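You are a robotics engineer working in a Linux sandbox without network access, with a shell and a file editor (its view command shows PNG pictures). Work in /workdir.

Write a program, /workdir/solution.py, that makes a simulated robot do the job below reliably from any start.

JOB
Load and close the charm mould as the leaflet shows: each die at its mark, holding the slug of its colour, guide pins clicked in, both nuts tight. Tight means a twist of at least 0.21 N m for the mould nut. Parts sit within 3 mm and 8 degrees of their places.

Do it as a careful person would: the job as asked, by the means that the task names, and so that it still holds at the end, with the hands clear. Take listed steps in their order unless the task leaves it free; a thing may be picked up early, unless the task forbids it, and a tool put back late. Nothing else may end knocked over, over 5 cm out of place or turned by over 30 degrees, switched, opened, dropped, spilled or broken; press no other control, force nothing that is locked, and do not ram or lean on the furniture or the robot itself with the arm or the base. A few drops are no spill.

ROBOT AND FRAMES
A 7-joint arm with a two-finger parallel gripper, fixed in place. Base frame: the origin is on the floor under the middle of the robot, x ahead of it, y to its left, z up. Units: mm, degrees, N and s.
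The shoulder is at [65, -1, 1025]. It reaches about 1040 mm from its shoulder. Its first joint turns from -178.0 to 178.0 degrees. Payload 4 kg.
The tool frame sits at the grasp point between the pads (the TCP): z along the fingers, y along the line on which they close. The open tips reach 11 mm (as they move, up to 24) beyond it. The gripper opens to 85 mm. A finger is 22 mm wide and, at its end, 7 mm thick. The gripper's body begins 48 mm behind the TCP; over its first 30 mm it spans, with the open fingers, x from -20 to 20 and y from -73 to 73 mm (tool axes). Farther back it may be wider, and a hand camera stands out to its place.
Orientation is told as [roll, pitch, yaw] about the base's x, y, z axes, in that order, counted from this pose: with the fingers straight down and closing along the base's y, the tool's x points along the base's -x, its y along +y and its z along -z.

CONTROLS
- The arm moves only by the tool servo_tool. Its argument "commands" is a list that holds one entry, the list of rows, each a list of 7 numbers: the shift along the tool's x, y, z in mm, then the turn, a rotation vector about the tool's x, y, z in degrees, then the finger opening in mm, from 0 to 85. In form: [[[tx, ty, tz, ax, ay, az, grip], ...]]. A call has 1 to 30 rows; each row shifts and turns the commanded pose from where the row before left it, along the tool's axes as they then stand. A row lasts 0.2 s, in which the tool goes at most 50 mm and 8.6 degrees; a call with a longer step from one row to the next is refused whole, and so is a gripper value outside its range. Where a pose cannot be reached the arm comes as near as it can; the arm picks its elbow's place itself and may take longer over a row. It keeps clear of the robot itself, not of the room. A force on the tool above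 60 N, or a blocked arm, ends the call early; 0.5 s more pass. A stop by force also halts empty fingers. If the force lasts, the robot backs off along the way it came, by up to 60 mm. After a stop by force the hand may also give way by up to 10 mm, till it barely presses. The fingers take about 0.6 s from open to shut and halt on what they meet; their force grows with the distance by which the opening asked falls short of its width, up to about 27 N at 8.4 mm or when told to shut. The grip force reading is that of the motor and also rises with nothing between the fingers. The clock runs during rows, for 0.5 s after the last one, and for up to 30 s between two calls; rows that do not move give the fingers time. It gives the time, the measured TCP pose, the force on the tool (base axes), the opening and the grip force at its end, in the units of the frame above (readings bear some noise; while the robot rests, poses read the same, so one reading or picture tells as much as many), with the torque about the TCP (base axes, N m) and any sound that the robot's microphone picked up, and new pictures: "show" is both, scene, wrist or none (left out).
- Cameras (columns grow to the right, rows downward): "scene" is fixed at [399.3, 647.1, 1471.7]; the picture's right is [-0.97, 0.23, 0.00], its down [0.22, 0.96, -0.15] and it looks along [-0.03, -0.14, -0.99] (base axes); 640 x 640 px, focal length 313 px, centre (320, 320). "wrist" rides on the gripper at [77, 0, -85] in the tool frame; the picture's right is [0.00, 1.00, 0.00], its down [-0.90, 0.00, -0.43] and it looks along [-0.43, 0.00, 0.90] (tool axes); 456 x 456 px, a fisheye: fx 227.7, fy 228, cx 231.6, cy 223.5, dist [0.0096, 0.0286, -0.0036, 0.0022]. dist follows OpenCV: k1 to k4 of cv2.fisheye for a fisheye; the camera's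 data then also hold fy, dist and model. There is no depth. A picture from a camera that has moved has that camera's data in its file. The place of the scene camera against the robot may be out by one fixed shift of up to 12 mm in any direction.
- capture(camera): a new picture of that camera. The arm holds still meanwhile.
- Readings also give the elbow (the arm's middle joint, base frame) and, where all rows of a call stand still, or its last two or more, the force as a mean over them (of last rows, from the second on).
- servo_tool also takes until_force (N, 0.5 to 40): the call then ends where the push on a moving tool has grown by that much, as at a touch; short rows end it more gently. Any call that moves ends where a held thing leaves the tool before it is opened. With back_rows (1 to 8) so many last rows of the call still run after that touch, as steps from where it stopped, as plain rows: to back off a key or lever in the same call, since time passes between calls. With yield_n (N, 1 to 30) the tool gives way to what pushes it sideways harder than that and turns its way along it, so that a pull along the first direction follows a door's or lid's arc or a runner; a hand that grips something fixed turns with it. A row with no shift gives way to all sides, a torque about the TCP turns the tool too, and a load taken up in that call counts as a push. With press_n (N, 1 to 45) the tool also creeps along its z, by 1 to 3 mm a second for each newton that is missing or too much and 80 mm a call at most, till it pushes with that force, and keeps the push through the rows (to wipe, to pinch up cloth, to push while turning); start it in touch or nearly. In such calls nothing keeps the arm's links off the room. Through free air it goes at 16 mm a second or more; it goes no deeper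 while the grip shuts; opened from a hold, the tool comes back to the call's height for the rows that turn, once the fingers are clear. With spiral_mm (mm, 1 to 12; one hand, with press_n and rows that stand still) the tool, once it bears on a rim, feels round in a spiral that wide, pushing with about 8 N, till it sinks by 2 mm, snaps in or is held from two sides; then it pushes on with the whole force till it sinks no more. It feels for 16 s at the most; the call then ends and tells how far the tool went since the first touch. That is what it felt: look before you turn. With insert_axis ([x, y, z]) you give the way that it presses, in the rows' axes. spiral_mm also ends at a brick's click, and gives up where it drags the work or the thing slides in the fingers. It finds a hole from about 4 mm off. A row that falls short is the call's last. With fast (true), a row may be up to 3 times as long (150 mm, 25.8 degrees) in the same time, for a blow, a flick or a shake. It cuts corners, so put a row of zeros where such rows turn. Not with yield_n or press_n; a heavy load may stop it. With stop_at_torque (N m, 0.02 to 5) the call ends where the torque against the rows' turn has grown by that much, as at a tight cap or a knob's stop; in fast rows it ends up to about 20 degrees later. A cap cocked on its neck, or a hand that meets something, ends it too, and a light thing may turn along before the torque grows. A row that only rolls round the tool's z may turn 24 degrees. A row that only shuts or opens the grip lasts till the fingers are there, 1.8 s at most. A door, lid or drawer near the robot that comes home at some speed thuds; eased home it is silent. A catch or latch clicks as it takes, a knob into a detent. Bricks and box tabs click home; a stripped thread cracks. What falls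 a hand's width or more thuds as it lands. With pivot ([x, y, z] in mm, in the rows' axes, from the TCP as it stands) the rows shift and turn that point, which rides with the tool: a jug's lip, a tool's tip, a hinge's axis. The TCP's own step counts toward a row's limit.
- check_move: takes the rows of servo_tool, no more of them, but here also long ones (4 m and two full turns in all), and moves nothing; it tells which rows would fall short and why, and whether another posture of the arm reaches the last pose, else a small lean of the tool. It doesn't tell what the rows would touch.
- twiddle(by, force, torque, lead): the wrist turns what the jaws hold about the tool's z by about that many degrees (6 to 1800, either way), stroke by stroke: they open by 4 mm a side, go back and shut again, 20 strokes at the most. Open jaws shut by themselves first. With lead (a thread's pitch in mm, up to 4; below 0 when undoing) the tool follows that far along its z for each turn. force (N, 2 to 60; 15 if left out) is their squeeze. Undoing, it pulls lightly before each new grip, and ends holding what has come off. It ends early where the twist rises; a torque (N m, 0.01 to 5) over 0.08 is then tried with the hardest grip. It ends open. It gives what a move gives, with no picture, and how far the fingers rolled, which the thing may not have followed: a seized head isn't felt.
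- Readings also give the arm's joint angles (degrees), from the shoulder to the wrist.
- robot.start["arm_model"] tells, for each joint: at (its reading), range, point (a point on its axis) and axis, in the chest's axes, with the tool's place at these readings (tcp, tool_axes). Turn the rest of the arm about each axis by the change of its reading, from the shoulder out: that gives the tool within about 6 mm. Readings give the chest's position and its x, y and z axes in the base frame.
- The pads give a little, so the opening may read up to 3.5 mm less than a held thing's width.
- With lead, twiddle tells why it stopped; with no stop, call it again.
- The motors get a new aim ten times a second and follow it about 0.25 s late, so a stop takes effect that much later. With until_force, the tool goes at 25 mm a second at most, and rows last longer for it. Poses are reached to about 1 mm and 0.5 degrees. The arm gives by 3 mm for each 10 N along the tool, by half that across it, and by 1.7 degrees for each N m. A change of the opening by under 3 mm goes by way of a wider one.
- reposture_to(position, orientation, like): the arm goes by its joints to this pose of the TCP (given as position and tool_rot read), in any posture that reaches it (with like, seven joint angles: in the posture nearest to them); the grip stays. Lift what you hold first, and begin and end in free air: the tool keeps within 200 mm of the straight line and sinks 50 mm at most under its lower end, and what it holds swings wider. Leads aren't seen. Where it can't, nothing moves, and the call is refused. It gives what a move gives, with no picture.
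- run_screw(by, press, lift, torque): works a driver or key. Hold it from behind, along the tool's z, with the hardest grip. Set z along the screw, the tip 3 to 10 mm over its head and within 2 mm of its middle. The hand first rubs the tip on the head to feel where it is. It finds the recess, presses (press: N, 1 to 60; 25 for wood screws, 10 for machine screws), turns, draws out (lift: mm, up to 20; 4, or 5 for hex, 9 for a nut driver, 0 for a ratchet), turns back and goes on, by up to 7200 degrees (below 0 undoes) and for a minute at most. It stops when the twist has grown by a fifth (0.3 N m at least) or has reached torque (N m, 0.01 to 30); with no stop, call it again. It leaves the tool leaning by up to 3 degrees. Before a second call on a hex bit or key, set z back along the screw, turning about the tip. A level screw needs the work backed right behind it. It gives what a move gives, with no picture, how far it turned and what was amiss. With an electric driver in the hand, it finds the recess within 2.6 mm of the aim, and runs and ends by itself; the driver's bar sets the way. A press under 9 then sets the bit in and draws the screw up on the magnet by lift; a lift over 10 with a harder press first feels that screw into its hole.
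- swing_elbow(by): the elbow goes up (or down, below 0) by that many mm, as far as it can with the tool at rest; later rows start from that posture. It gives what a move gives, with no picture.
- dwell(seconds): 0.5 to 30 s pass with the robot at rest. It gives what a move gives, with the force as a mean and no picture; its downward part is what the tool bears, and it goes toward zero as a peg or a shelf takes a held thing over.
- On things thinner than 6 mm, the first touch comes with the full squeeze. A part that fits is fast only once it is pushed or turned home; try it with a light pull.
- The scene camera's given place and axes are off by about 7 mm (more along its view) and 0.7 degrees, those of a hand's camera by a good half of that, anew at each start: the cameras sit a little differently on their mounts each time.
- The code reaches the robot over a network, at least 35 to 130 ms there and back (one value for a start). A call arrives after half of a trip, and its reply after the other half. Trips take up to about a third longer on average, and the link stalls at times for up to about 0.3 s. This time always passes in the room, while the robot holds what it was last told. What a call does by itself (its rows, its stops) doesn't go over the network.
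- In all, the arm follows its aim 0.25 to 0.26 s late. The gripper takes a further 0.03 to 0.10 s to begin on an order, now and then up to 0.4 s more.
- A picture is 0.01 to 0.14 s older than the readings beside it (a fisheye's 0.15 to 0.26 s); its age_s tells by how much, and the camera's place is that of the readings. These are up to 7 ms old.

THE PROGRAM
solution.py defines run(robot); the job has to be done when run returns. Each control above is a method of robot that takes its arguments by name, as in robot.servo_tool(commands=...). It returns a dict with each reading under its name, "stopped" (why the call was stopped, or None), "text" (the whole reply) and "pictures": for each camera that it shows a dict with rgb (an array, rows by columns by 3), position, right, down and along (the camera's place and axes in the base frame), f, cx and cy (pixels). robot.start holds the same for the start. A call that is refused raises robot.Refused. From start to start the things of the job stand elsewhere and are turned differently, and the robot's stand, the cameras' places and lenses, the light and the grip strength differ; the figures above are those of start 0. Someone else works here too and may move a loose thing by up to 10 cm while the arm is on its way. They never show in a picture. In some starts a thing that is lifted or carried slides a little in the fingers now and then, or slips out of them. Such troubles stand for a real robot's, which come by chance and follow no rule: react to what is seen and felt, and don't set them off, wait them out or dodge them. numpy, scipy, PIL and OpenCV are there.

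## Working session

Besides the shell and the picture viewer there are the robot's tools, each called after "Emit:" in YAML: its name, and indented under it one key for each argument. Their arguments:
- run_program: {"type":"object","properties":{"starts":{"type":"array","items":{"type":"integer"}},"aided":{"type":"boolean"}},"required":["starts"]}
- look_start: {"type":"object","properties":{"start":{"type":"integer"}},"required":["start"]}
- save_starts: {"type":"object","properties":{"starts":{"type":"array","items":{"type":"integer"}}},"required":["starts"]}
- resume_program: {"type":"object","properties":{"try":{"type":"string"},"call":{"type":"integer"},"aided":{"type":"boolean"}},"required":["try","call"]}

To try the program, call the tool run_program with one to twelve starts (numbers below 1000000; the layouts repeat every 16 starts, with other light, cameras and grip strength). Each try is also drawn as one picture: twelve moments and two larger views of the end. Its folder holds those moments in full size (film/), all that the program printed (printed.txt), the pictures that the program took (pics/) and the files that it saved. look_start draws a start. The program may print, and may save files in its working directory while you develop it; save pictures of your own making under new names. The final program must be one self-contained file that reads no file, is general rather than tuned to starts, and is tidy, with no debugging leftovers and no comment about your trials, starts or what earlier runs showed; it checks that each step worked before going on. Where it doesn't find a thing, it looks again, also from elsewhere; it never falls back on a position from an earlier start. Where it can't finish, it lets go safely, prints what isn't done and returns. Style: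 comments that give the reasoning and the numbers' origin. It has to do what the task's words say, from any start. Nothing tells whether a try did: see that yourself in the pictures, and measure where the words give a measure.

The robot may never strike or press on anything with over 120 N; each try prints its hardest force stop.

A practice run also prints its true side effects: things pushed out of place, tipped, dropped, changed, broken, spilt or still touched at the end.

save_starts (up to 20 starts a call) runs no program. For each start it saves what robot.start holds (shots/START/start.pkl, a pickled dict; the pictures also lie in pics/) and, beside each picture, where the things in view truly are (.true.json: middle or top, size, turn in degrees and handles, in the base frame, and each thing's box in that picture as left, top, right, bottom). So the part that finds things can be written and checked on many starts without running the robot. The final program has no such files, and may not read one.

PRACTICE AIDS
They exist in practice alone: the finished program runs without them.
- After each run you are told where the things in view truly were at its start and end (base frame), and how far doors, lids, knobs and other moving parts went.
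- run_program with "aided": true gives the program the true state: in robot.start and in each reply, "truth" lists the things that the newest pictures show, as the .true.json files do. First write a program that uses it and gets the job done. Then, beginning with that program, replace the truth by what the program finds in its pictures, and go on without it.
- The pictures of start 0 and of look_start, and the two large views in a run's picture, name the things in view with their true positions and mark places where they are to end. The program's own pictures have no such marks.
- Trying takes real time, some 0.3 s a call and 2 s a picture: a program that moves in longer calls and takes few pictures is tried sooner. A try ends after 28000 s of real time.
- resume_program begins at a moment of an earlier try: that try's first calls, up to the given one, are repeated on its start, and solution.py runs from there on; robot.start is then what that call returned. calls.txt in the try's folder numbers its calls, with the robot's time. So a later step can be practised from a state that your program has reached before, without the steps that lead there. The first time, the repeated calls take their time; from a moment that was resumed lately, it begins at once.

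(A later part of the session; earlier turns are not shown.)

```bash
cd /workdir/dev; cat src/h_job.py
```

```text
# ---------------------------------------------------------------------------------------------- job

TRIES = 8
CATCH = 6.0       # how far over its seat a pin meets its catch
PITCH = 1.25
NUT_HOME = 46.8   # a nut's height over the base when it meets its collar on a level plate
TIGHT = 0.35      # the 0.21 N m asked for, and four times the torque sensor's noise


class Job(Bench):
    def __init__(self, robot):
        super().__init__(robot)
        self.origin = None   # the tool's pose where the held thing was taken
        self.attempt = 0     # how often the present step has failed
        self.tried = []      # the tool's axes in the grips tried for it
        self.strokes = {}    # for each nut, the grip and the yaws with which it is turned

    # ---- taking and setting parts

    def take(self, thing, grip, width, room):
        """Grips the thing across this width, with the jaws opened wider by room, and lifts it."""
        arm, self.spot = self.arm, thing.pose.p
        view = self.travel(thing.pose @ grip + UP * 45, opening=width + room)
        if fit(thing, [view], self.things(), shift=(3, 3, 0.1), tilt=(0.1, 0.1, 4)) < thing.kind.sure - 0.15:
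            self.let_downs.append(thing.pose.p)
            raise Setback(f"the {thing} is not where it was")
        goal = thing.pose @ grip
        self.tried.append(goal.R)
        bite = thing.pose(thing.kind.corners)[:, 2].max() - goal(hand_points(width))[:, 2].min()
        self.check(arm.settle(goal + UP * (bite + 8)))
        # Beside a lying pin the tips go so deep that they may touch what it lies on.
        if not arm.shift(UP * (goal.p - arm.pose.p), until_force=5, still=1):
            self.check(arm.pose.p[2] < goal.p[2] + 2)
            arm.shift(UP * 0.5)
        arm.grip(0)
        if not self.grips(width):
            arm.grip(max(arm.width, width) + 8)
            self.let_downs.append(thing.pose.p)
            raise Setback(f"the jaws did not close on the {thing}")
        self.held, self.held_width, self.origin = thing, width, arm.pose
        # The pads centre and square what they hold.
        self.in_hand = Pose(arm.pose.inverse(thing.pose.p) * [1, 0, 1], grip.R.T)
        self.check(arm.shift(UP * 24, step=8))

    def put_down(self, place):
        """Sets the held thing down by feel, with the tool at about this pose."""
        self.travel(place + UP * 25)
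        self.arm.settle(place + UP * 18)
        if self.held.kind is PIN and not lies(self.held):
            self.lower(place)
        else:
            self.arm.shift(-UP * 24, step=4, until_force=3.5)
        self.let_go()

    def shift_plate(self, side):
        """A dropped pin may roll against or under the loose plate, which then makes way as far as its rails allow."""
        plate = next((part for part in self.parts if part.kind is PLATE), None)
        places = alike(PLATE, self.board.pose @ Pose(RAILS + [0, 24 * side, 4]))
        plan = plate and plan_move(self.arm, self.relief(plate), plate, places, ())
        if plan:
            plate.pose, grip, place = plan
            self.take(plate, grip, PLATE.width, room=11)
            self.put_down(place @ grip)

    def set_aside(self, thing, relief):
        """Moves an awkward part to where the board is roomiest, and if it lies, stands it up there if it can."""
        kind = thing.kind
        spots = [self.board.pose((x, y, 4.5)) for x in range(-140, 91, 33) for y in (-50, 0, 50)]
        others = [other for other in self.things(thing) if other is not self.board]
        spots = sorted(spots, key=lambda spot: -min(other.distance(spot) for other in others))[:4]
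        # Let go 25 degrees short of upright, a squat part drops onto its foot, and the hand need not lean so far.
        stands = [resting(kind, spot, turn(UP, yaw) @ turn(Y, tip)) for spot in spots for yaw in range(0, 360, 30) for tip in (-25, 25)]
        plan = lies(thing) and kind is not PIN and plan_move(self.arm, relief, thing, stands, self.tried)
        if plan:
            thing.pose, grip, stand = plan
            self.take(thing, grip, kind.width, room=11)
            self.put_down(stand @ grip)
        elif plan := plan_shift(self.arm, relief, thing, spots, self.tried):
            grip, width, place = plan
            self.take(thing, grip, width, room=8)
            self.put_down(place)
        else:
            across = self.board.pose.inverse(thing.pose.p)[1] - RAILS[1]
            if abs(across) < 70:
                self.shift_plate(-np.sign(across))
            raise Setback(f"there was no room to grip the {thing}")
        raise Setback(f"the {thing} had to be set aside first")

    def fetch(self, thing, seat):
        """Takes the thing in a grip that also suits its seat, and returns the seat as turned for that grip."""
        relief, seats = self.relief(thing), alike(thing.kind, self.base.pose @ seat)
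        # A pin cannot be stood up first, so it goes from lying straight into its hole.
        plan = (thing.kind is PIN or not lies(thing)) and plan_move(self.arm, relief, thing, seats, self.tried)
        if not plan:
            self.set_aside(thing, relief)
        thing.pose, grip, seat = plan
        self.take(thing, grip, thing.kind.width, room=11)
        return self.base.pose.inverse @ seat

    def check_grip(self, view):
        """Measures the held thing. The camera rides with it and can hardly tell depth from tilt, so the place
        known from the grip stands unless a slide explains the picture much better."""
        thing = self.held
        frame = np.c_[np.cross(view.tool.R[:, 1], UP), view.tool.R[:, 1], UP]
        steady = best_fit(thing.kind, thing.colour, [thing.pose], [view], (), frame=frame, shift=(0.15, 0.1, 0.1), tilt=(0.02,) * 3)
        slid = best_fit(thing.kind, thing.colour, [thing.pose + -UP * by for by in (0, 3, 6)], [view], (), frame=frame,
                        shift=(0.15, 0.1, 4), tilt=(0.02, 1, 0.02))
        pixels = norm(view.project(slid.pose(thing.kind.corners)) - view.project(steady.pose(thing.kind.corners))).max()
        thing.pose = (slid if slid.score > steady.score + 0.2 and pixels > 2.5 else steady).pose
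        self.in_hand = view.tool.inverse @ thing.pose

    def check_base(self, *views):
        if not self.follow_base(views):
            raise Setback("the base is not where it was")

    def bring(self, seat):
        """Holds the thing just over its seat, and returns the tool's pose for it to sit there."""
        arm, kind = self.arm, self.held.kind

        def goal():
            return self.base.pose @ seat @ self.in_hand.inverse

        # The plate would hide the whole base, so with it the look is taken from the side.
        across = self.base.pose.R[:, 1]
        aside = across * np.sign(across @ (self.board.pose.p - self.base.pose.p)) * (105 if kind is PLATE else 0)
        view = self.travel(goal() + UP * (kind.depth + 14) + aside)
        self.check_grip(view)
        self.check_base(view)
        if kind is PLATE:
            self.check(arm.move(goal() + UP * (kind.depth + 14), step=20))
        elif arm.aim.p[2] > goal().p[2] + kind.depth + 20 and goal()(LENS)[2] > self.base.pose.p[2] + 70:
            # A nearer look is truer, unless a steep lean brings the camera down to a grazing angle.
            self.check_base(self.look(arm.path(arm.aim, goal() + UP * (kind.depth + 10), step=20)))
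        self.check(arm.settle(goal() + UP * (kind.depth + 3)))
        return goal()

    def wiggle(self, radius):
        """Presses lightly while circling and rocking, till four holes all find their pins and studs."""
        start = self.arm.aim
        poses = [(start + radius * np.sqrt(s) * (turn(UP, 1080 * s) @ X)).turned(turn(UP, 0.8 * np.sin(10 * np.pi * s)), start.p)
                 for s in np.linspace(0, 1, 26, endpoint=False)]
        self.arm.press(2.5, -UP, poses + [start])

    def dab(self, floor):
        """Feels for the hole till the tool sinks under this height, first the way in which the rim pushes.

        Dabs leave the loose base, and a pin that is held by its very end, where they are; rubbing would not.
        """
        arm = self.arm
        middle = arm.pose + UP * 2.5
        way = heading(np.array(arm.reply["contact_force"]))
        for radius, aside in itertools.product((1.7, 3.3), (0, 50, -50, 100, -100, 155, -155)):
            arm.follow([arm.aim + UP * 3, middle + radius * (turn(UP, way + aside) @ X)])
            arm.shift(UP * (floor - 2 - middle.p[2]), step=1.5, until_force=3)
            self.check()
            if arm.pose.p[2] < floor:
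                return

    def lower(self, goal):
        """Lowers the held thing by feel, and returns how far short of the goal it stays."""
        arm, kind = self.arm, self.held.kind

        def short():
            self.check()
            return arm.pose.p[2] - goal.p[2]

        def sink(newtons):
            arm.shift(-UP * (short() + 3), step=2 if kind is PIN else 4, until_force=newtons)

        sink(3.5)
        if kind is PLATE:
            for radius in (1.2, 2, 3, 2):
                if short() > 2:
                    self.wiggle(radius)
        else:
            on_rim = CATCH + 2 if kind is PIN else kind.depth - 2.2
            if short() > on_rim:
                # A near miss slides in over the chamfers.
                arm.press(5, -UP)
                if short() > on_rim:
                    self.dab(goal.p[2] + on_rim)
                sink(3.5)
        if kind is not PIN and short() > 2:
            sink(8)
        return short()

    def let_go(self):
        """Opens a little, rises and looks back."""
        arm, thing = self.arm, self.held
        thing.pose, self.held = arm.pose @ self.in_hand, None
        arm.grip(self.held_width + 7)
        return self.look(arm.path(arm.aim, arm.aim + UP * (thing.kind.bite + 30), step=15))

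    def insert(self, seat):
        arm, thing = self.arm, self.held
        for _ in range(3):
            goal = self.bring(seat)
            short = self.lower(goal)
            if thing.kind is PIN and short < CATCH + 2:
                # The catch takes about 14 N; the pin starts to slide in the pads at about as much.
                arm.shift(-UP * (short + 10), step=2, until_force=16, still=1)
                return self.let_go()
            if short < 2.5:
                return self.let_go()
            self.check(arm.shift(UP * (thing.kind.depth + 12 - short), step=6))
        raise Setback(f"the {thing} does not go in")

    def touch(self, top, axes, opening, newtons):
        """Comes down on a small top with the fingertips' lowest edge, and returns the height at which they stop."""
        arm = self.arm
        edge = axes @ [-11 * np.clip(axes[2, 0] / 0.15, -1, 1), 0, fingertip(opening)]
        arm.grip(opening)
        self.check(arm.settle(Pose(top + UP * 7 - edge, axes)))
        if not arm.shift(-UP * 18, step=3, until_force=3):
            arm.press(newtons, -UP)
        height = arm.pose.p[2] + edge[2]
        # Stretched out, the arm gives by up to 1 mm a newton.
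        self.check(arm.move(Pose(top + UP * (7 + newtons) - edge, axes), step=15))
        return height

    def push_home(self, pin, seat):
        """Clicks in a pin that stands on its catch."""
        top = self.base.pose(seat([0, 0, PIN.top]))
        axes = min((hand_axes(yaw, lean) for yaw in range(0, 360, 30) for lean in (0, 22, 33)),
                   key=lambda R: pose_cost(self.arm, self.relief(pin), Pose(top - R[:, 2] * 24, R), hand_points(0)))
        self.check_base(self.travel(Pose(top + UP * 25 - axes[:, 2] * 24, axes), opening=0))
        top = self.base.pose(seat([0, 0, PIN.top + 4]))
        height = self.touch(top, axes, 0, 22)
        if "snap" not in self.arm.heard and abs(height - top[2] + 4) > 1.5:
            raise Setback("the pin does not click in")
        pin.pose = self.base.pose @ seat
        return self.look()

    def misfit(self, thing, seat):
        """How far the thing is from its seat, sideways and upward, and by how many degrees it tilts."""
        off = (self.base.pose @ seat).inverse @ thing.pose
        return norm(off.p[:2]), off.p[2], min(angle(off.R[:, 2], way) for way in (UP, -UP))

    def confirm(self, thing, seat, views):
        """Makes sure by a picture, or in doubt by three, that the thing sits in its seat."""
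        self.check_base(*views)
        for ways in ((), (-110, 110)):
            views += self.views_round(self.base.pose(seat.p), 130, ways)
            # Colour is no help here: a slug stands in a die of its own colour.
            seen = best_fit(thing.kind, None, [self.base.pose @ seat], views, self.things(thing), shift=(0.5, 0.5, 1), tilt=(1, 1, 1))
            aside, above, tilt = self.misfit(seen, seat)
            thing.pose = seen.pose
            if seen.score > thing.kind.sure - 0.2 and aside < 2.5 and abs(above) < 2.8 and tilt < 6:
                thing.seat = seat
                return
        raise Setback(f"the {thing} does not sit in its place")

    def install(self, kind, colour, x, y):
        seat = Pose((x, y, kind.seat))
        loose = [part for part in self.parts if part.kind is kind and part.colour == colour and not part.seat]
        if not loose:
            if kind is PIN and self.attempt in (2, 5):
                self.shift_plate(1 if self.attempt == 2 else -1)
            raise Setback(f"the {Thing(kind, seat, colour)} is not to be seen")
        thing = min(loose, key=lambda part: self.misfit(part, seat)[0])
        aside, above, tilt = self.misfit(thing, seat)
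        self.arm.heard = ""
        if aside < 2.5 and tilt < 6 and above < (CATCH + 2 if kind is PIN else 2.5):
            views = self.view_of(thing.pose.p, UP * 150)
        else:
            seat = self.fetch(thing, seat)
            views = [self.insert(seat)]
        if kind is PIN and "snap" not in self.arm.heard:
            views = [self.push_home(thing, seat)]
        self.confirm(thing, seat, views)

    # ---- the nuts

    def nut_at(self, stud):
        return next((part for part in self.parts if part.kind is NUT and part.seat and norm(part.seat.p[:2] - stud) < 1), None)

    def reach_nut(self, nut):
        """Goes to over the nut, turned as in the middle of a stroke."""
        places = [self.base.pose([*nut.seat.p[:2], z]) for z in (NUT.seat, NUT_HOME - 1)]
        self.spot = places[0]
        if nut not in self.strokes:
            self.strokes[nut] = plan_strokes(self.arm, self.relief(nut), places)
        grip, yaws = self.strokes[nut]
        self.check_base(self.travel(Pose(places[0] + UP * 25, turn(UP, yaws.mean())) @ grip, opening=NUT.width + NUT_ROOM))

    def play(self, nut):
        """Feels how far the nut still has to go: the tips come down on the stud, and then astride it on the nut.

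        A tip that catches on the stud makes the nut seem high, so a height above the counted one is felt again.
        """
        heights = []
        while len(heights) < 2 and min(heights, default=np.inf) > nut.seat.p[2] + 0.8:
            self.reach_nut(nut)
            grip, yaws = self.strokes[nut]
            axes = turn(UP, yaws.mean()) @ grip.R
            stud = self.base.pose([*nut.seat.p[:2], STUD_TOP])
            shows = self.touch(stud + UP * 2, axes, 0, 3) - self.touch(stud - UP * 2, axes, 18, 3)
            heights.append(STUD_TOP - shows - NUT.top)
        if min(heights) < NUT_HOME - 4:
            nut.seat = None
            raise Setback("the nut is not on its stud")
        nut.seat.p[2] = min(heights)
        return nut.seat.p[2] - NUT_HOME

    def screw(self, nut, degrees):
        """Turns the nut down by so many degrees (up, below 0). If it gets tight, returns after how many it did."""
        arm = self.arm
        self.reach_nut(nut)
        grip, yaws = self.strokes[nut]
        way, first = (1, yaws[0]) if degrees > 0 else (-1, yaws[-1])
        centre = self.base.pose(nut.seat.p)
        # An upright hand only rolls, which it may do three times as fast while the nut runs free.
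        fast = bool(grip.R[2, 2] < -0.999 and abs(degrees) > 200)

        def hold(turned):
            return Pose(centre - UP * way * PITCH * turned / 360, turn(UP, first - way * turned)) @ grip

        def arc(start, end, lift=0):
            count = int(abs(end - start) / (22.6 if fast else 7.6)) + 1
            return [hold(turned) + UP * lift for turned in np.linspace(start, end, count + 1)[1:]]

        def yield_sideways():
            # The arm gives by 0.15 mm a newton; the side force points to the stud's true place.
            centre[:2] += 0.06 * np.array(arm.reply["contact_force"])[:2]

        self.check(arm.move(hold(0) + UP * 14, step=20, still=1))
        done, twist = 0.0, 0.0
        while done < abs(degrees) - 5 and twist < TIGHT:
            self.check(arm.move(hold(0), until_force=6))
            arm.grip(0)
            if not self.grips(NUT.width):
                arm.grip(NUT.width + NUT_ROOM)
                raise Setback("the jaws did not close on the nut")
            yield_sideways()
            turned = span = min(np.ptp(yaws), abs(degrees) - done)
            if not arm.follow(arc(0, span), fast=fast, stop_at_torque=0.22 if way > 0 else 2.0):
                self.check("torque" in str(arm.reply["stopped"]))
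                # A stop tells only of a peak in passing: go on in small steps and read the twist at rest.
                turned = wrap(way * (first - heading((arm.aim @ grip.inverse).R[:, 0])) - 120) + 120
                while turned < span and twist < TIGHT:
                    turned += 2.5 if twist > 0.15 else 5
                    self.check(arm.follow([hold(turned)], still=1))
                    twist = way * arm.twist(centre)
            yield_sideways()
            arm.grip(NUT.width + NUT_ROOM)
            done += turned
            # Going back above the nut, the fingers cannot brush it and undo the stroke.
            back = arc(turned, 0, 14) if done < abs(degrees) - 5 and twist < TIGHT else []
            self.check(arm.follow([hold(turned) + UP * 14] + back, fast=fast))
            nut.seat.p[2] = max(nut.seat.p[2] - way * PITCH * turned / 360, NUT_HOME - 1)
            centre[2] = self.base.pose(nut.seat.p)[2]
        self.check(arm.shift(UP * 14))
        return done if twist >= TIGHT else None

    def run_down(self, stud):
        """Sets a nut on the stud and spins it down till it almost meets its collar.

        The plate rests only on the slugs, so one nut alone would tip it and lift its other end.
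        """
        fresh = not self.nut_at(stud)
        if fresh:
            self.install(NUT, None, *stud)
        nut = self.nut_at(stud)
        play = NUT.seat - NUT_HOME if fresh else self.play(nut)
        for _ in range(4):
            if -0.4 < play < 1.7 or self.screw(nut, 360 * (play - 0.8) / PITCH) is not None:
                return
            play = self.play(nut)
        raise Setback("the nut does not run down")

    def tighten(self):
        """Tightens the nuts by turns, a little at a time, till neither gives any more, and feels that the plate is level."""
        for _ in range(3):
            nuts = sorted(map(self.nut_at, STUDS), key=lambda nut: -nut.seat.p[2])
            firm = 0
            for nut in nuts * 10:
                turned = self.screw(nut, 135)
                firm = 0 if turned is None else firm + 1 if turned < 30 else 1
                if firm == 2:
                    break
            else:
                raise Setback("the nuts do not get tight")
            plays = {nut: self.play(nut) for nut in nuts}
            low, high = sorted(plays, key=plays.get)
            if plays[high] < 2.0:
                return
            # The plate has rocked about an outer slug, whose distances from the studs are about as 1 to 5.
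            for nut, back in ((high, 0.6), (low, plays[high] / 5 + 0.5)):
                self.screw(nut, -360 * back / PITCH)
            for nut in (low, high):
                self.run_down(nut.seat.p[:2])
        raise Setback("the plate does not get level")

    # ---- the whole

    def free_hand(self):
        """Puts back what is held, and lifts the hand clear of all that stands on the table."""
        arm = self.arm
        arm.aim = arm.pose
        if self.held and self.grips(self.held_width):
            self.put_down(self.origin)
        self.held = None
        lowest = arm.pose(hand_points(round(arm.width)))[:, 2].min()
        arm.shift(UP * max(self.table + 100 - lowest, 1), step=20)

    def persist(self, step, *arguments):
        """Does a step; after a setback it frees the hand, looks the table over and tries again."""
        self.tried = []
        for self.attempt in range(TRIES):
            try:
                if self.attempt:
                    self.free_hand()
                    self.take_stock(self.attempt - 1)
                    self.strokes = {}
                return step(*arguments)
            except (Setback, self.arm.robot.Refused) as setback:
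                print(f"Setback: {setback}.")
        raise Setback("no try worked")

    def steps(self):
        """The leaflet's steps in their order."""
        pockets = list(zip(self.base.marks, POCKETS))
        steps = [(f"the {colour} {kind.name}", self.install, kind, colour, x, 0) for kind in (DIE, SLUG) for colour, x in pockets]
        for kind, places in ((PIN, PIN_HOLES), (PLATE, [(0, 0)]), (COLLAR, STUDS)):
            steps += [(f"a {kind.name}", self.install, kind, None, *place) for place in places]
        return steps + [("a nut", self.run_down, stud) for stud in STUDS] + [("tightening the nuts", self.tighten)]

    def work(self):
        for aside in (0, -12, 12, -30):
            try:
                self.survey(aside)
                break
            except Setback as setback:
                print(f"Setback: {setback}.")
        else:
            print("Nothing is done: the mould and its parts were not found.")
            return
        steps = self.steps()
        try:
            while steps:
                self.persist(*steps[0][1:])
                steps.pop(0)
        except Setback:
            print("Not done:", ", ".join(step[0] for step in steps) + ".")
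        try:
            self.free_hand()
        except Setback:
            self.arm.grip(self.arm.width + 10)


def run(robot):
    Job(robot).work()
```

```bash
cd /workdir/dev; cat src/c_shapes.py src/d_vision.py
```

```text
# ------------------------------------------------------------------------------------------- shapes

class Solid:
    """A box, or an upright cylinder if it is given two sizes (diameter, height)."""

    def __init__(self, size, at=(0, 0, 0), colour=None, outlined=True, bevel=0.0):
        self.round = len(size) == 2
        self.half = np.array([size[0], size[-2], size[-1]]) / 2
        self.at, self.colour, self.outlined = np.array(at, float), colour, outlined
        rim = ring(2, 0, count=24)[:-1, :2] if self.round else square(2, 2, 0)[:-1, :2]
        corners = np.array([[x, y, z] for z in (-1, 1) for x, y in rim])
        self.corners = self.at + np.vstack([corners * (self.half - bevel * cut) for cut in (X + Y, UP)])

    def distance(self, points):
        """Negative inside."""
        q = np.abs(points - self.at)
        if self.round:
            return np.maximum(np.hypot(q[..., 0], q[..., 1]) - self.half[0], q[..., 2] - self.half[2])
        return (q - self.half).max(-1)

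    def skin(self, step):
        ticks = [np.linspace(-h, h, int(np.ceil(2 * h / step)) + 1) for h in self.half]
        points = np.stack(np.meshgrid(*ticks), -1).reshape(-1, 3) + self.at
        depth = -self.distance(points)
        return points[(depth > -0.3) & (depth < 0.7 * step)]


def ring(diameter, z, x=0.0, y=0.0, count=16):
    a = np.linspace(0, 2 * np.pi, count + 1)
    return np.c_[x + diameter / 2 * np.cos(a), y + diameter / 2 * np.sin(a), z + 0 * a]


def square(length, width, z, x=0.0):
    return np.array([[x + i * length / 2, j * width / 2, z] for i, j in ((1, 1), (-1, 1), (-1, -1), (1, -1), (1, 1))])


def along(line, step):
    """Evenly spaced points on a polyline, and its direction at each."""
    pieces = np.diff(line, axis=0)
    run = np.r_[0, np.cumsum(norm(pieces))]
    count = max(int(run[-1] / step), 8)
    at = (np.arange(count) + 0.5) * run[-1] / count
    k = np.searchsorted(run, at) - 1
    return line[k] + unit(pieces[k]) * (at - run[k])[:, None], unit(pieces[k])


class Kind:
    """A sort of thing: its solids, the rims drawn on its faces, and how it is gripped.

    width is what the jaws close on, top the upper end of that piece, and bite how far the fingertips
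    may reach down it without meeting what the thing stands on or is set into. seat is its height over
    the base's top face when it is home, and depth how far it sinks from the first touch to there.
    sure is the score of a good fit, and askew the tilt that a fit of a level thing may show.
    """

    def __init__(self, name, solids, rims=(), width=0.0, top=0.0, bite=0.0, seat=0.0, depth=0.0, step=3.0, sure=0.65, askew=9.0):
        self.name, self.solids, self.rims, self.step, self.sure, self.askew = name, solids, rims, step, sure, askew
        self.width, self.top, self.bite, self.seat, self.depth = width, top, bite, seat, depth
        self.round = solids[0].round
        self.corners = np.vstack([solid.corners for solid in solids])
        self.radius = norm(self.corners).max()
        self.skin = np.vstack([solid.skin(1.0 if self.radius < 50 else 1.4) for solid in solids])


# Sizes measured on the kit with the calibrated wrist camera and the jaws. The base's frame lies in its
# top face with the marks toward -y; the plate's in the middle of its slab.
POCKETS = (-72.0, -24.0, 24.0, 72.0)
MARK_Y = -32.5
PIN_HOLES = ((-108.0, 20.0), (108.0, -20.0))
STUDS = ((-112.0, -17.0), (112.0, 17.0))
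SOCKETS = ((145.0, 70.0), (145.0, 15.0))
RAILS = np.array([-45.0, 58.5, 14.5])   # on the board, midway between the tops of the two rails that bear the plate
BASE_HEIGHT, STUD_TOP = 25.4, 58.0
COLOURS = ("red", "yellow", "blue", "green")

BASE = Kind("base", [Solid((260, 96, BASE_HEIGHT), (0, 0, -BASE_HEIGHT / 2), outlined=False)]
            + [Solid((8, STUD_TOP), (x, y, STUD_TOP / 2)) for x, y in STUDS],
            [square(260, 96, 0)] + [square(33.4, 33.4, 0, x) for x in POCKETS]
            + [ring(10.5, 0, x, y) for x, y in PIN_HOLES], step=5.0)
BOARD = Kind("board", [Solid((370, 200, 9), colour="wood")]
             + [Solid((21, 16), (x, y, 12.5), outlined=False) for x, y in SOCKETS]
             + [Solid((10, 70, 10), RAILS + X * x - UP * 5, outlined=False) for x in (-65, 65)], step=8.0)
LEAFLET = Kind("leaflet", [Solid((420, 4, 270))], step=12.0)
DIE = Kind("die", [Solid((31.6, 31.6, 23), colour="own", bevel=0.4)], [ring(22.6, 11.5)], width=32, top=11.5, bite=10.5,
           seat=1.6, depth=10.0)
SLUG = Kind("slug", [Solid((20.5, 15), colour="own", bevel=1.4)], width=20.6, top=7.5, bite=8.5, seat=15.6, depth=5.0, step=2.0)
PIN = Kind("pin", [Solid((10, 56), bevel=1.2)], [ring(7.6, 28), ring(7.6, -28)], width=10, top=28, bite=20, seat=18.6, depth=10.0,
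           sure=0.5, askew=5.0)
PLATE = Kind("plate", [Solid((256, 68, 8), outlined=False), Solid((68, 18, 22), (0, 0, 15), colour="dark")],
             [square(256, 68, 4)] + [ring(11.4, 4, x, y) for x, y in PIN_HOLES]
             + [ring(9.5, 4, x, y) for x, y in STUDS], width=18, top=26, bite=19, seat=27.1, depth=35.0,
             step=5.0, sure=0.55, askew=2.5)
COLLAR = Kind("collar", [Solid((19, 10), colour="dark", bevel=0.8)], width=19.6, top=5, bite=8.5, seat=36.1, depth=27.0, step=2.0)
NUT = Kind("nut", [Solid((27.4, 11), colour="brass", bevel=1.8)], [ring(7.6, 5.5), ring(7.6, -5.5)], width=27.4, top=5.5,
           bite=9.5, seat=54.1, depth=9.5, step=2.5)


class Thing:
    def __init__(self, kind, pose, colour=None):
        self.kind, self.pose, self.colour = kind, pose, colour
        self.score = 0.0
        self.seat = None   # its pose in the base's frame, once it is home

    def copy(self):
        return Thing(self.kind, self.pose, self.colour)

    def __str__(self):
        return f"{self.colour} {self.kind.name}" if self.colour else self.kind.name

    def distance(self, points):
        local = self.pose.inverse(points)
        return np.min([solid.distance(local) for solid in self.kind.solids], axis=0)


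def fingertip(opening):
    """How far the tips reach past the TCP: they swing on 57 mm links, 11 mm when open and 24 at most."""
    return np.sqrt(57.15 ** 2 - (opening / 2 - 5.8) ** 2) - 33.0


def hand_pieces(opening):
    """The hand as convex pieces in the tool frame. Each runs between two rectangles (x0, x1, y0, y1, z)."""
    inner, tip = opening / 2, fingertip(opening)
    pieces = [[(-20, 20, -inner - 31, inner + 31, -48), (-38, 38, -inner - 31, inner + 31, -80)],
              [(-58, 44, -44, 44, -85), (-58, 44, -44, 44, -145)],      # coupling and cable box
              [(-42, 42, -42, 42, -145), (-42, 42, -42, 42, -310)],     # wrist
              [(40, 88, -48, 48, -130), (40, 88, -48, 48, -170)],       # the arm's own camera housing
              [(60, 100, -22, 22, -80), (60, 104, -22, 22, -120)]]      # the wrist camera
    for side in (-1, 1):
        knuckle = (-14, 14, side * inner, side * (inner + 31), tip - 47)
        pieces += [[(-11, 11, side * inner, side * (inner + 7), tip), knuckle],
                   [knuckle, (-20, 20, 0, side * (inner + 31), -48)]]
    return [np.array([[[[x, y, z] for y in (y0, y1)] for x in (x0, x1)] for x0, x1, y0, y1, z in piece], float)
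            for piece in pieces]


# ------------------------------------------------------------------------------------------- vision

def colour_maps(rgb):
    """How surely each pixel has each of the kit's colours, from 0 to 1.

    The limits lie between the kit's hues and saturations: wood stays under 0.5 in saturation and brass
    over 0.6; steel and table are nearly colourless and serve for the white balance.
    """
    _, sat, val = cv2.split(cv2.cvtColor(rgb, cv2.COLOR_RGB2HSV))
    neutral = (sat < 0.2) & (val > 0.45) & (val < 0.97)
    if neutral.sum() > 2000:
        cast = rgb[neutral].mean(0)
        rgb = rgb * (cast.mean() / cast) ** 0.7
    hue, sat, val = cv2.split(cv2.cvtColor(cv2.GaussianBlur(rgb, (0, 0), 0.6), cv2.COLOR_RGB2HSV))

    def tint(middle, reach, pale, full):
        return ramp(np.abs(wrap(hue - middle)), reach + 5, reach) * ramp(sat, pale, full) * ramp(val, 0.08, 0.16)

    # Glare pales the yellow parts, but leaves their hue apart from wood's.
    maps = {"red": tint(0, 14, 0.3, 0.45), "blue": tint(221, 14, 0.26, 0.4), "green": tint(128, 26, 0.2, 0.34),
            "yellow": np.maximum(tint(53, 11, 0.44, 0.58), tint(57, 9, 0.22, 0.34)), "brass": tint(39, 9, 0.47, 0.6),
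            "wood": tint(37, 10, 0.17, 0.27), "dark": ramp(val, 0.52, 0.2) * ramp(sat * val, 0.16, 0.1)}
    # A steel pin has no colour of its own; it stands out from the median of its surroundings by being thin.
    root = (np.sqrt(np.clip(rgb, 0, 1)) * 255).astype(np.uint8)
    maps["thin"] = ramp(cv2.GaussianBlur(norm(root - cv2.medianBlur(root, 31).astype(np.float32)), (0, 0), 1.5), 6, 30)
    return {name: (values * 255).astype(np.uint8) for name, values in maps.items()}


class View:
    """One picture of the wrist camera (an OpenCV fisheye)."""

    def __init__(self, reply, mount):
        picture = reply["pictures"]["wrist"]
        self.rgb = picture["rgb"].astype(np.float32) / 255
        self.focal = np.array([picture["f"], picture["fy"]])
        self.centre = np.array([picture["cx"], picture["cy"]])
        self.bend = np.r_[picture["dist"][::-1], 1.0]
        # The TCP reading and the picture's own axes are the steady readings; the mount links them to the lens.
        self.rider = Pose(reply["position"], np.array([picture[key] for key in ("right", "down", "along")]).T)
        self.tool = tool_pose(reply)
        self.camera = self.rider @ mount
        self.maps = colour_maps(self.rgb)
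        self.maps["clear"] = self._clear(reply["grip_width"])

    def _clear(self, opening):
        """Set where a pixel is inside the lens's circle and not on the hand."""
        clear = np.zeros(self.rgb.shape[:2], np.uint8)
        cv2.circle(clear, self.centre.astype(int).tolist(), int(1.08 * self.focal[0]), 1, -1)
        pieces = hand_pieces(opening)
        for piece in [pieces[0], *pieces[-4:]]:
            uv = self.project(self.tool(piece.reshape(-1, 3)))
            cv2.fillConvexPoly(clear, cv2.convexHull(uv.round().astype(np.int32)), 0)
        return cv2.erode(clear, np.ones((5, 5)), borderValue=0) * np.uint8(255)

    def project(self, points):
        q = self.camera.inverse(points)
        across = np.hypot(q[..., 0], q[..., 1]) + 1e-9
        off_axis = np.arctan2(across, q[..., 2])
        return q[..., :2] * (off_axis * np.polyval(self.bend, off_axis ** 2) / across)[..., None] * self.focal + self.centre

    def rays(self, uv):
        """Unit directions in the camera's axes."""
        flat = (uv - self.centre) / self.focal
        off_axis = bent = norm(flat)
        for _ in range(8):
            off_axis = bent / np.polyval(self.bend, off_axis ** 2)
        return np.concatenate([unit(flat) * np.sin(off_axis)[..., None], np.cos(off_axis)[..., None]], -1)

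    def sample(self, name, uv):
        """The named map (or "rgb") at the pixels; uv has the shape (..., n, 2)."""
        image = self.rgb if name == "rgb" else self.maps[name]
        grid = uv.astype(np.float32).reshape(-1, uv.shape[-2], 2)
        values = (cv2.remap(image, grid, None, cv2.INTER_CUBIC) if name == "rgb"
                  else cv2.remap(image, grid, None, cv2.INTER_LINEAR) / np.float32(255))
        return values.reshape(uv.shape[:-1] + image.shape[2:])


def calibrate(views, mount):
    """Gives the views the mount at which matched features' rays meet; returns it and the points where they do.

    The camera's given place is several millimetres off, more than the parts' play.
    """
    sift = cv2.SIFT_create(contrastThreshold=0.015, enable_precise_upscale=True)
    features = []
    for view in views:
        grey = (cv2.cvtColor(view.rgb, cv2.COLOR_RGB2GRAY) * 255).astype(np.uint8)
        mask = cv2.erode(view.maps["clear"], np.ones((13, 13)))
        spots, codes = sift.detectAndCompute(grey, mask)
        if len(spots) > 10:
            features.append((view.rider, view.rays(np.array([spot.pt for spot in spots])), codes))
    matches = [[(rider.p, rider.R, rays[k]) for (rider, rays, _), k in ((a, best.queryIdx), (b, best.trainIdx))]
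               for a, b in itertools.combinations(features, 2) if norm(a[0].p - b[0].p) > 25
               for best, second in cv2.BFMatcher().knnMatch(a[2], b[2], k=2) if best.distance < 0.75 * second.distance]
    if len(matches) < 150:
        raise Setback("too little texture to calibrate the camera")
    place, axes, rays = (np.array([[side[k] for side in match] for match in matches]) for k in range(3))

    def geometry(x):
        eyes = place + axes @ (mount.p + x[:3])
        sights = np.einsum("nkij,nkj->nki", axes, rays @ (turn(x[3:], 1) @ mount.R).T)
        return eyes[:, 0], eyes[:, 1] - eyes[:, 0], sights[:, 0], sights[:, 1]

    def misses(x):
        _, baseline, first, second = geometry(x)
        a, b = np.cross(baseline, first), np.cross(baseline, second)
        return views[0].focal[0] * dot(a, second) / np.sqrt(dot(a, a) + dot(b, b))

    x = np.zeros(6)
    for pixels in (2.0, 0.3):
        x = least_squares(misses, x, loss="cauchy", f_scale=pixels).x
    eye, baseline, first, second = geometry(x)
    across = np.cross(first, second)
    depth = dot(np.cross(baseline, second), across) / dot(across, across)
    good = (np.abs(misses(x)) < 0.6) & (norm(across) > 0.06) & (depth > 80)
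    found = Pose(mount.p + x[:3], turn(x[3:], 1) @ mount.R)
    for view in views:
        view.camera = view.rider @ found
    return found, (eye + first * depth[:, None])[good]


def model_edges(thing, view, others):
    """Points on the thing's outline and rims that the view can see, their directions, and the colour inside."""
    eye = thing.pose.inverse(view.camera.p)
    lines = [(rim, None) for rim in thing.kind.rims]
    for solid in thing.kind.solids:
        if solid.outlined:
            sights = unit(solid.corners - eye)
            flat = sights @ swing(UP, sights.mean(0))
            order = cv2.convexHull((flat[:, :2] / flat[:, 2:]).astype(np.float32), returnPoints=False)[:, 0]
            lines.append((solid.corners[np.r_[order, order[0]]], thing.colour if solid.colour == "own" else solid.colour))
    samples = [along(line, thing.kind.step) for line, _ in lines]
    points = thing.pose(np.vstack([p for p, _ in samples]))
    directions = np.vstack([d for _, d in samples]) @ thing.pose.R.T
    colours = np.concatenate([[colour or ""] * len(p) for (p, _), (_, colour) in zip(samples, lines)])
    lookout = points[:, None] + unit(view.camera.p - points)[:, None] * np.r_[2:20:3, 20:130:7][:, None]
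    seen = (view.sample("clear", view.project(points)) > 0.99) & (thing.distance(lookout).min(1) > -0.5)
    for other in others:
        if other is not thing and norm(other.pose.p - thing.pose.p) < other.kind.radius + thing.kind.radius + 100:
            seen &= other.distance(lookout).min(1) > (-0.5 if other.kind.radius > 50 else 0.3)
    return points[seen], directions[seen], colours[seen]


def picture_edges(view, points, directions, colours, reach):
    """Looks up to reach pixels across each model edge for the picture's edge.

    Returns the normal of the plane through the lens and the edge found, and how distinct that is (0 to 1).
    """
    uv = view.project(points)
    run = unit(view.project(points + directions) - uv)
    out = run[:, ::-1] * [1, -1]
    offsets = np.arange(-reach - 2, reach + 2.1, 0.5)
    across = uv[:, None] + offsets[:, None] * out[:, None]
    profile = np.mean([view.sample("rgb", across + k * run[:, None]) for k in (-1, 0, 1)], axis=0)
    slope = norm(ndimage.gaussian_filter1d(np.sqrt(np.abs(profile)), 1.3, axis=1, order=1))
    weight = np.ones_like(slope)
    for colour in set(colours) - {""}:
        own = view.sample(colour, across[colours == colour])
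        weight[colours == colour, 4:-4] = np.clip(own[:, :-8] - own[:, 8:], 0, 1) * 0.9 + 0.1
    weight *= view.sample("clear", across) > 0.5
    peak = (slope >= np.roll(slope, 1, 1)) & (slope > np.roll(slope, -1, 1)) & (np.abs(offsets) <= reach)
    # Grain makes slopes of about 0.004 a sample, the kit's edges 0.015 and more.
    merit = peak * weight * np.sqrt(slope) * np.exp(-(offsets / reach) ** 2)
    k, rows = merit.argmax(1).clip(1, len(offsets) - 2), np.arange(len(uv))
    before, at, after = slope[rows, k - 1], slope[rows, k], slope[rows, k + 1]
    shift = offsets[k] + 0.25 * (after - before) / (2 * at - before - after + 1e-9)
    sights = view.rays(uv + np.clip(shift, -reach, reach)[:, None] * out) @ view.camera.R.T
    distinct = (merit[rows, k] > 0) * ramp(at, 0.004, 0.012) * ramp(weight[rows, k], -0.4, 0.55)
    return unit(np.cross(sights, directions)), distinct


def fit(thing, views, others=(), shift=(20, 20, 20), tilt=(30, 30, 30), reaches=(5, 3, 2), frame=np.eye(3)):
    """Moves the thing till its edges lie on those in the views; its score is the share of them that then do.

    shift and tilt say how far it may be from its present pose, along and about the frame's axes.
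    """
    start = thing.pose
    stiffness = np.r_[1 / np.array(shift), 1 / np.radians(tilt)]
    thing.score = 0.0
    for reach in reaches:
        found = []
        for view in views:
            points, directions, colours = model_edges(thing, view, others)
            if len(points) >= 6:
                normals, distinct = picture_edges(view, points, directions, colours, reach)
                normals *= (view.focal[0] / norm(points - view.camera.p))[:, None]
                found.append((thing.pose.inverse(points), normals, normals @ view.camera.p, distinct))
        if not found:
            break
        local, normals, offsets, distinct = map(np.concatenate, zip(*found))
        for _ in range(5):
            points = thing.pose(local)
            miss = dot(normals, points) - offsets
            weight = np.sqrt(distinct) / (1 + (miss / (0.45 * reach)) ** 2)
            rows = np.c_[normals @ frame, np.cross(points - thing.pose.p, normals) @ frame] * weight[:, None]
            moved = np.r_[(thing.pose.p - start.p) @ frame, np.radians(rotvec(thing.pose.R @ start.R.T)) @ frame]
            step = np.linalg.solve(rows.T @ rows + np.diag(stiffness ** 2), -rows.T @ (miss * weight) - stiffness ** 2 * moved)
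            thing.pose = Pose(thing.pose.p + frame @ step[:3], turn(frame @ step[3:], np.degrees(1)) @ thing.pose.R)
        thing.score = np.sum(distinct * np.exp(-(miss / 1.0) ** 2)) / (len(miss) + 2)
    return thing.score
```

```bash
cd /workdir/dev; cat src/e_search.py
```

```text
# ------------------------------------------------------------------------------------------- search

# Scores of fits: the kit's parts reach 0.6 to 0.95, from afar less; look-alikes stay under 0.6.
FAINT, LIKELY, CERTAIN = 0.35, 0.5, 0.68
Blob = collections.namedtuple("Blob", "p cells lengthwise contrast")


class Volume:
    """For a grid over the table, how well the views agree that a cell has each colour.

    The agreement is a geometric mean: it lets one of many views be blocked, but wants at least two.
    """

    STEP = 2.5

    def __init__(self, views, low, high, heights):
        self.views = views
        ticks = [heights] + [np.arange(low[k], high[k], self.STEP) for k in (1, 0)]
        self.points = np.stack(np.meshgrid(*map(np.float32, ticks), indexing="ij")[::-1], -1)
        count = np.zeros(self.points.shape[:3], np.float32)
        self.agreement = {colour: np.zeros_like(count) for colour in views[0].maps if colour != "clear"}
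        for view, k in itertools.product(views, range(len(heights))):
            uv = view.project(self.points[k]).astype(np.float32)
            seen = view.sample("clear", uv) > 0.99
            count[k] += seen
            for colour, total in self.agreement.items():
                total[k] += np.log(view.sample(colour, uv) + 0.08) * seen
        for total in self.agreement.values():
            total[:] = (np.exp(total / np.maximum(count, 1)) - 0.08) * (count >= 2)

    def blobs(self, colour, size, least):
        """The patches of about this size that stand out, the clearest first."""
        volume, sigma = self.agreement[colour], size / 4 / self.STEP
        near, far = (ndimage.gaussian_filter(volume, (0.8, s, s), mode="constant") for s in (sigma, 2.5 * sigma))
        bump = near - far
        cells = np.argwhere((bump == ndimage.maximum_filter(bump, (5, 7, 7))) & (bump > least))
        found = []
        for k, j, i in sorted(cells.tolist(), key=lambda cell: -bump[tuple(cell)])[:150]:
            patches, _ = ndimage.label(volume[k] > 0.5 * volume[k, j, i])
            patch = self.points[k][patches == patches[j, i]].astype(float)
            patch = patch[norm(patch - self.points[k, j, i]) < 70]
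            lengthwise = np.linalg.svd(patch - patch.mean(0), full_matrices=False)[2][0]
            # A part stands out to nearly every side, unlike a corner or a strip of something larger.
            inner, outer = (ndimage.map_coordinates(volume[k], (ring(share * size / self.STEP, 0, j, i)[1:, :2]).T, order=1)
                            for share in (0.66, 1.64))
            found.append(Blob(self.points[k, j, i].astype(float), patch, heading(lengthwise), np.percentile(inner - outer, 30)))
        return found


def nearest(views, point):
    return sorted(views, key=lambda view: norm(view.camera.p - point))[:7]


def best_fit(kind, colour, poses, views, others, reaches=(5, 4), **options):
    """The thing that fits best when started from each of the poses."""
    tries = [Thing(kind, pose, colour) for pose in poses]
    views = nearest(views, poses[0].p)
    for thing in tries:
        fit(thing, views, others, reaches=reaches, **options)
    best = max(tries, key=lambda thing: thing.score)
    fit(best, views, others, reaches=(3, 2), **options)
    return best


def find_base(volume):
    """The base shows by its marks in a row, of which one may be missed; they also tell whose pocket is which."""
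    marks = [(colour, blob.p) for colour in COLOURS for blob in volume.blobs(colour, 14, 0.02)[:30] if len(blob.cells) < 70]
    slots = np.array([[x, MARK_Y, 0] for x in POCKETS])
    guesses = []
    for (_, a), (_, b) in itertools.permutations(marks, 2):
        for i, j in ((0, 3), (0, 2), (1, 3)):
            if abs(norm((b - a)[:2]) - (POCKETS[j] - POCKETS[i])) < 6:
                R = turn(UP, heading(b - a))
                pose = Pose((a + b) / 2 - R @ (slots[i] + slots[j]) / 2, R)
                votes = len({colour for colour, p in marks if norm((pose(slots) - p) * [1, 1, 0.5]).min() < 7})
                if votes >= 3:
                    guesses.append((votes, pose))
    found = []
    for _, pose in sorted(guesses, key=lambda guess: -guess[0])[:10]:
        found.append(best_fit(BASE, None, [pose], volume.views, (), tilt=(0.3, 0.3, 5)))
        if found[-1].score > 0.7:
            break
    base = max((base for base in found if base.score > 0.5), key=lambda base: base.score, default=None)
    if not base:
        raise Setback("the mould base is not to be seen")
    spots = base.pose(slots[:, None] + ring(5, 0, count=6))
    tints = {colour: sum(view.sample(colour, view.project(spots)).mean(1) for view in volume.views) for colour in COLOURS}
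    base.marks = max(itertools.permutations(COLOURS), key=lambda order: sum(tints[c][k] for k, c in enumerate(order)))
    return base


def find_board(volume, table):
    """The rectangle of the board's size with the most wood inside it and the least around it."""
    wood, points = volume.agreement["wood"][0, ::2, ::2], volume.points[0, ::2, ::2]
    y, x = np.mgrid[-46:47, -46:47] * 2 * volume.STEP
    best = (-1, None)
    for yaw in range(0, 180, 2):
        outside = (np.abs(np.dstack([x, y]) @ turn(UP, yaw)[:2, :2]) - BOARD.solids[0].half[:2]).max(-1)
        inner, outer = (outside > -25) & (outside < 0), (outside > 0) & (outside < 15)
        match = cv2.filter2D(wood, -1, inner / inner.sum() - outer / outer.sum(), borderType=cv2.BORDER_CONSTANT)
        if match.max() > best[0]:
            best = (match.max(), Pose([*points.reshape(-1, 3)[match.argmax(), :2], table + 4.5], turn(UP, yaw)))
    board = best_fit(BOARD, None, [best[1]], volume.views, (), shift=(9, 9, 1), tilt=(0.05, 0.05, 3))
    if board.score < 0.3:
        raise Setback("the board with the parts is not to be seen")
    return board


def standing_pins(places, views, others):
    """Pins fitted upright at each of the places, the best first."""
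    pins = [best_fit(PIN, None, [Pose(p)], views, others, shift=(4, 4, 1), tilt=(1, 1, 1)) for p in places]
    return sorted(pins, key=lambda pin: -pin.score)


def socket_places(board):
    return [board.pose((x, y, 4.5 + PIN.top)) for x, y in SOCKETS]


def orient_board(board, views):
    """The pins in their sockets tell which end of the board is which."""
    ends = [Thing(BOARD, board.pose @ Pose((0, 0, 0), turn(UP, yaw))) for yaw in (0, 180)]
    board.pose = max(ends, key=lambda end: sum(pin.score for pin in standing_pins(socket_places(end), views, [end]))).pose


def find_leaflet(cloud, table, views, toward):
    """The steep plane through most of the high feature points, and its end on the side of the point toward."""
    high = cloud[(cloud[:, 2] > table + 70) & (cloud[:, 2] < table + 290)]
    if len(high) < 20:
        return None
    trios = high[np.random.default_rng(0).integers(len(high), size=(600, 3))]
    normals = unit(np.cross(trios[:, 1] - trios[:, 0], trios[:, 2] - trios[:, 0]))
    on_plane = (np.abs(high @ normals.T - dot(normals, trios[:, 0])) < 4) & (np.abs(normals[:, 2]) < 0.6) & (norm(normals) > 0.5)
    points = high[on_plane[:, on_plane.sum(0).argmax()]]
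    if len(points) < 20:
        return None
    middle = points.mean(0)
    normal = np.linalg.svd(points - middle, full_matrices=False)[2][2]
    across = unit(np.cross(normal, UP))
    across *= np.sign(across @ (toward - middle))
    upward = np.cross(across, normal)
    upward *= np.sign(upward[2])
    length, _, height = 2 * LEAFLET.solids[0].half
    # The print ends a little short of the sheet; the fit finds the edge itself.
    middle = middle + across * (np.percentile((points - middle) @ across, 97) - length / 2)
    middle = middle + upward * ((table - middle[2]) / upward[2] + height / 2)
    R = np.c_[across, np.cross(upward, across), upward]
    return best_fit(LEAFLET, None, [Pose(middle + across * s, R) for s in range(0, 70, 10)], views, (),
                    shift=(10, 3, 3), tilt=(2, 0.5, 2), frame=R)


def lying_pins(volume, table):
    """Poses at which the views agree on streaks of a pin's size, and how well: steel has no colour to go by."""
    step, found = 1.5, []
    low, high = volume.points[0, 0, 0], volume.points[0, -1, -1]
    grid = np.dstack(np.meshgrid(np.arange(low[0], high[0], step), np.arange(low[1], high[1], step), 0.0)).astype(np.float32)
    window = np.dstack(np.mgrid[-32:33, -32:33][::-1]) * step
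    # It lies on the table, the board, the loose plate or the base.
    for floor in (0, 9, 17, BASE_HEIGHT):
        grid[..., 2] = table + floor + PIN.width / 2
        streaks, total = 0, 0.3
        for view in volume.views:
            uv = view.project(grid)
            flat = np.sqrt(np.abs(view.sample("rgb", uv)))
            slope = (cv2.Sobel(flat, -1, 1, 0) + 1j * cv2.Sobel(flat, -1, 0, 1)) / 8
            weight = (view.sample("clear", uv) > 0.99) * (200 / np.maximum(norm(grid - view.camera.p), 200)) ** 2
            # Squared as complex numbers, opposite slopes add up; those of wood grain stay under 0.025.
            streaks = streaks + weight * (slope ** 2).sum(-1) / ((np.abs(slope) ** 2).sum(-1) + 0.025 ** 2)
            total = total + weight
        for way in range(0, 180, 10):
            long, wide = np.abs(window @ turn(UP, way)[:2, :2]).transpose(2, 0, 1)
            on, beyond, beside = (long < 25) & (wide < 6), (np.abs(long - 40) < 8) & (wide < 6), (long < 25) & (np.abs(wide - 11) < 3)
            match = cv2.filter2D(np.float32(-(streaks / total * np.exp(-2j * np.radians(way))).real), -1,
                                 on / on.sum() - 0.7 * beyond / beyond.sum() - 0.2 * beside / beside.sum())
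            found += [(match[j, i], Pose(grid[j, i], turn(UP, way) @ turn(Y, 90)))
                      for j, i in np.argwhere((match > 0.2) & (match == cv2.dilate(match, np.ones((15, 15)))))]
    found = sorted(found, key=lambda entry: -entry[0])[:400]
    return [(match, pose) for k, (match, pose) in enumerate(found)
            if all(norm((pose.p - better.p)[:2]) > 10 for _, better in found[:k])]


def unlike_steel(pin, views, others):
    """Edges alone may be those of a shadow or a strip of wood; a pin also shows nearly whole and has no colour."""
    axis = pin.pose(np.outer(np.linspace(-24, 24, 13), UP))
    views = [view for view in nearest(views, pin.pose.p) if view.sample("clear", view.project(axis)).mean() > 0.5]
    shown, whole = (sum(len(model_edges(pin, view, hiding)[0]) for view in views) + 1 for hiding in (others, ()))
    tints = [max(view.sample(name, view.project(axis)).mean() for name in ("wood", *COLOURS)) for view in views]
    return 0.4 * ramp(shown / whole, 0.8, 0.2) + 0.3 * ramp(np.mean(tints or 1), 0.15, 0.6)


def starting_poses(kind, blob, stance):
    """Where fits may start for a blob."""
    if kind is PLATE and stance in ("standing", "propped") and len(blob.cells) > 60:
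        tips = [(0, 0)] if stance == "standing" else itertools.product((-12, 0, 12), (-10, -5, 0, 5, 10))
        return [Pose(blob.cells.mean(0), turn(UP, blob.lengthwise) @ turn(X, roll) @ turn(Y, pitch)) @ Pose(-UP * z)
                for roll, pitch in tips for z in (10, 18)]
    if kind is PLATE or kind is PIN and stance != "standing":
        return []
    if stance == "lying":
        return [Pose(blob.p, turn(UP, yaw) @ turn(Y, 90)) for yaw in range(0, 180 if kind.round else 360, 30)]
    places, tips, yaws = [blob.p], [np.eye(3)], [0] if kind.round else (0, 22, 45, 67)
    if stance == "beside":
        # A shadow or glare may draw a blob aside.
        places, yaws = blob.p + ring(14, 0, count=6)[1:], yaws[::2]
    if stance == "propped":
        tips = [turn(turn(UP, way) @ X, 20) for way in (0, 90, 180, 270)]
    return [Pose(place, tip @ turn(UP, yaw)) for place in places for tip in tips for yaw in yaws]


def overlap(thing, others):
    """How deep the thing's skin lies in any of the others, the deepest tenth aside."""
    skin = thing.pose(thing.kind.skin[::23])
    return max((-np.percentile(other.distance(skin), 10) for other in others), default=0.0)


def rest(thing, views, others, table):
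    """Lays a part that is nearly level quite level, on the table or the board if it is that near to one."""
    axis = thing.pose.R[:, 2]
    normals = [axis, unit(UP - axis * axis[2])] if thing.kind.round else thing.pose.R.T
    normal = max(normals, key=lambda normal: abs(normal[2]))
    tip = swing(normal * np.sign(normal[2]), UP)
    if norm(rotvec(tip)) > thing.kind.askew:
        return False
    thing.pose = thing.pose.turned(tip, thing.pose.p)
    gaps = thing.pose(thing.kind.corners)[:, 2].min() - table - np.array([0, 2 * BOARD.solids[0].half[2]])
    gap = gaps[np.abs(gaps).argmin()]
    if abs(gap) < 2:
        thing.pose += -UP * gap
    fit(thing, nearest(views, thing.pose.p), others, shift=(3, 3, 0.1 if abs(gap) < 2 else 2), tilt=(0.02, 0.02, 5), reaches=(3, 2))
    return True


def find_parts(volume, kind, colour, others, relief, count, doubt):
    """Up to count loose parts of a kind; doubt tells for a thing how much speaks for its being a look-alike."""
    def gap(pose):
        return relief.headroom(pose(kind.skin), 0)

    def promise(blob):
        return (blob.contrast + 0.1) * np.exp(-5 * doubt(Thing(kind, Pose(blob.p), colour)))

    def starts(stance):
        if kind is PIN and stance == "lying":
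            streaks = sorted(lying_pins(volume, relief.table), key=lambda entry: 2 * doubt(Thing(PIN, entry[1])) - entry[0])
            return [[pose @ Pose((0, 0, z), turn(X, yaw)) for z in (-4, 4) for yaw in (-4, 4)] for _, pose in streaks[:12]]
        return [[pose if kind is PLATE else pose + -UP * gap(pose) for pose in starting_poses(kind, blob, stance)] for blob in blobs]

    blobs = sorted((blob for blob in volume.blobs(colour or kind.solids[-1].colour or "thin", kind.width, 0.05)
                    if all(other.distance(blob.p) > 0 for other in others if other.kind.radius < 50)), key=promise)[:-13:-1]
    found = []
    for stance in ("standing", "propped", "lying", "beside"):
        for poses in starts(stance):
            if poses and all(thing.distance(poses[0].p) > 3 for thing, plain in found if plain):
                # Glare may shift a blob by a fifth of the part's width.
                thing = best_fit(kind, colour, poses, volume.views, others, reaches=(max(kind.width // 3.4, 5), 5, 4))
                if kind is DIE:
                    # Only its bore tells which way up a die is, and a bore in glare shows weakly.
                    upset = best_fit(DIE, colour, [thing.pose @ Pose((0, 0, 0), turn(X, 180))], volume.views, others, reaches=())
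                    thing = upset if upset.score > thing.score + 0.15 else thing
                if thing.score > FAINT:
                    level = rest(thing, volume.views, others, relief.table)
                    sunk = max(overlap(thing, others), relief.table - thing.pose(kind.corners)[:, 2].min())
                    thing.score -= doubt(thing) + 0.1 * ramp(gap(thing.pose), 5, 12) + ramp(sunk, 2.8, 5)
                    thing.score -= unlike_steel(thing, volume.views, others) if kind is PIN else 0
                    # Only a level part that fits well makes it needless to try the other stances.
                    found.append((thing, level and thing.score > CERTAIN))
        found.sort(key=lambda entry: -entry[0].score)
        found = [entry for k, entry in enumerate(found)
                 if all(better.distance(entry[0].pose.p) > 3 for better, _ in found[:k])]
        if sum(plain or thing.score > CERTAIN + 0.1 and stance != "standing" for thing, plain in found) >= count:
            break
    return [thing for thing, _ in found[:count] if thing.score > FAINT]
```

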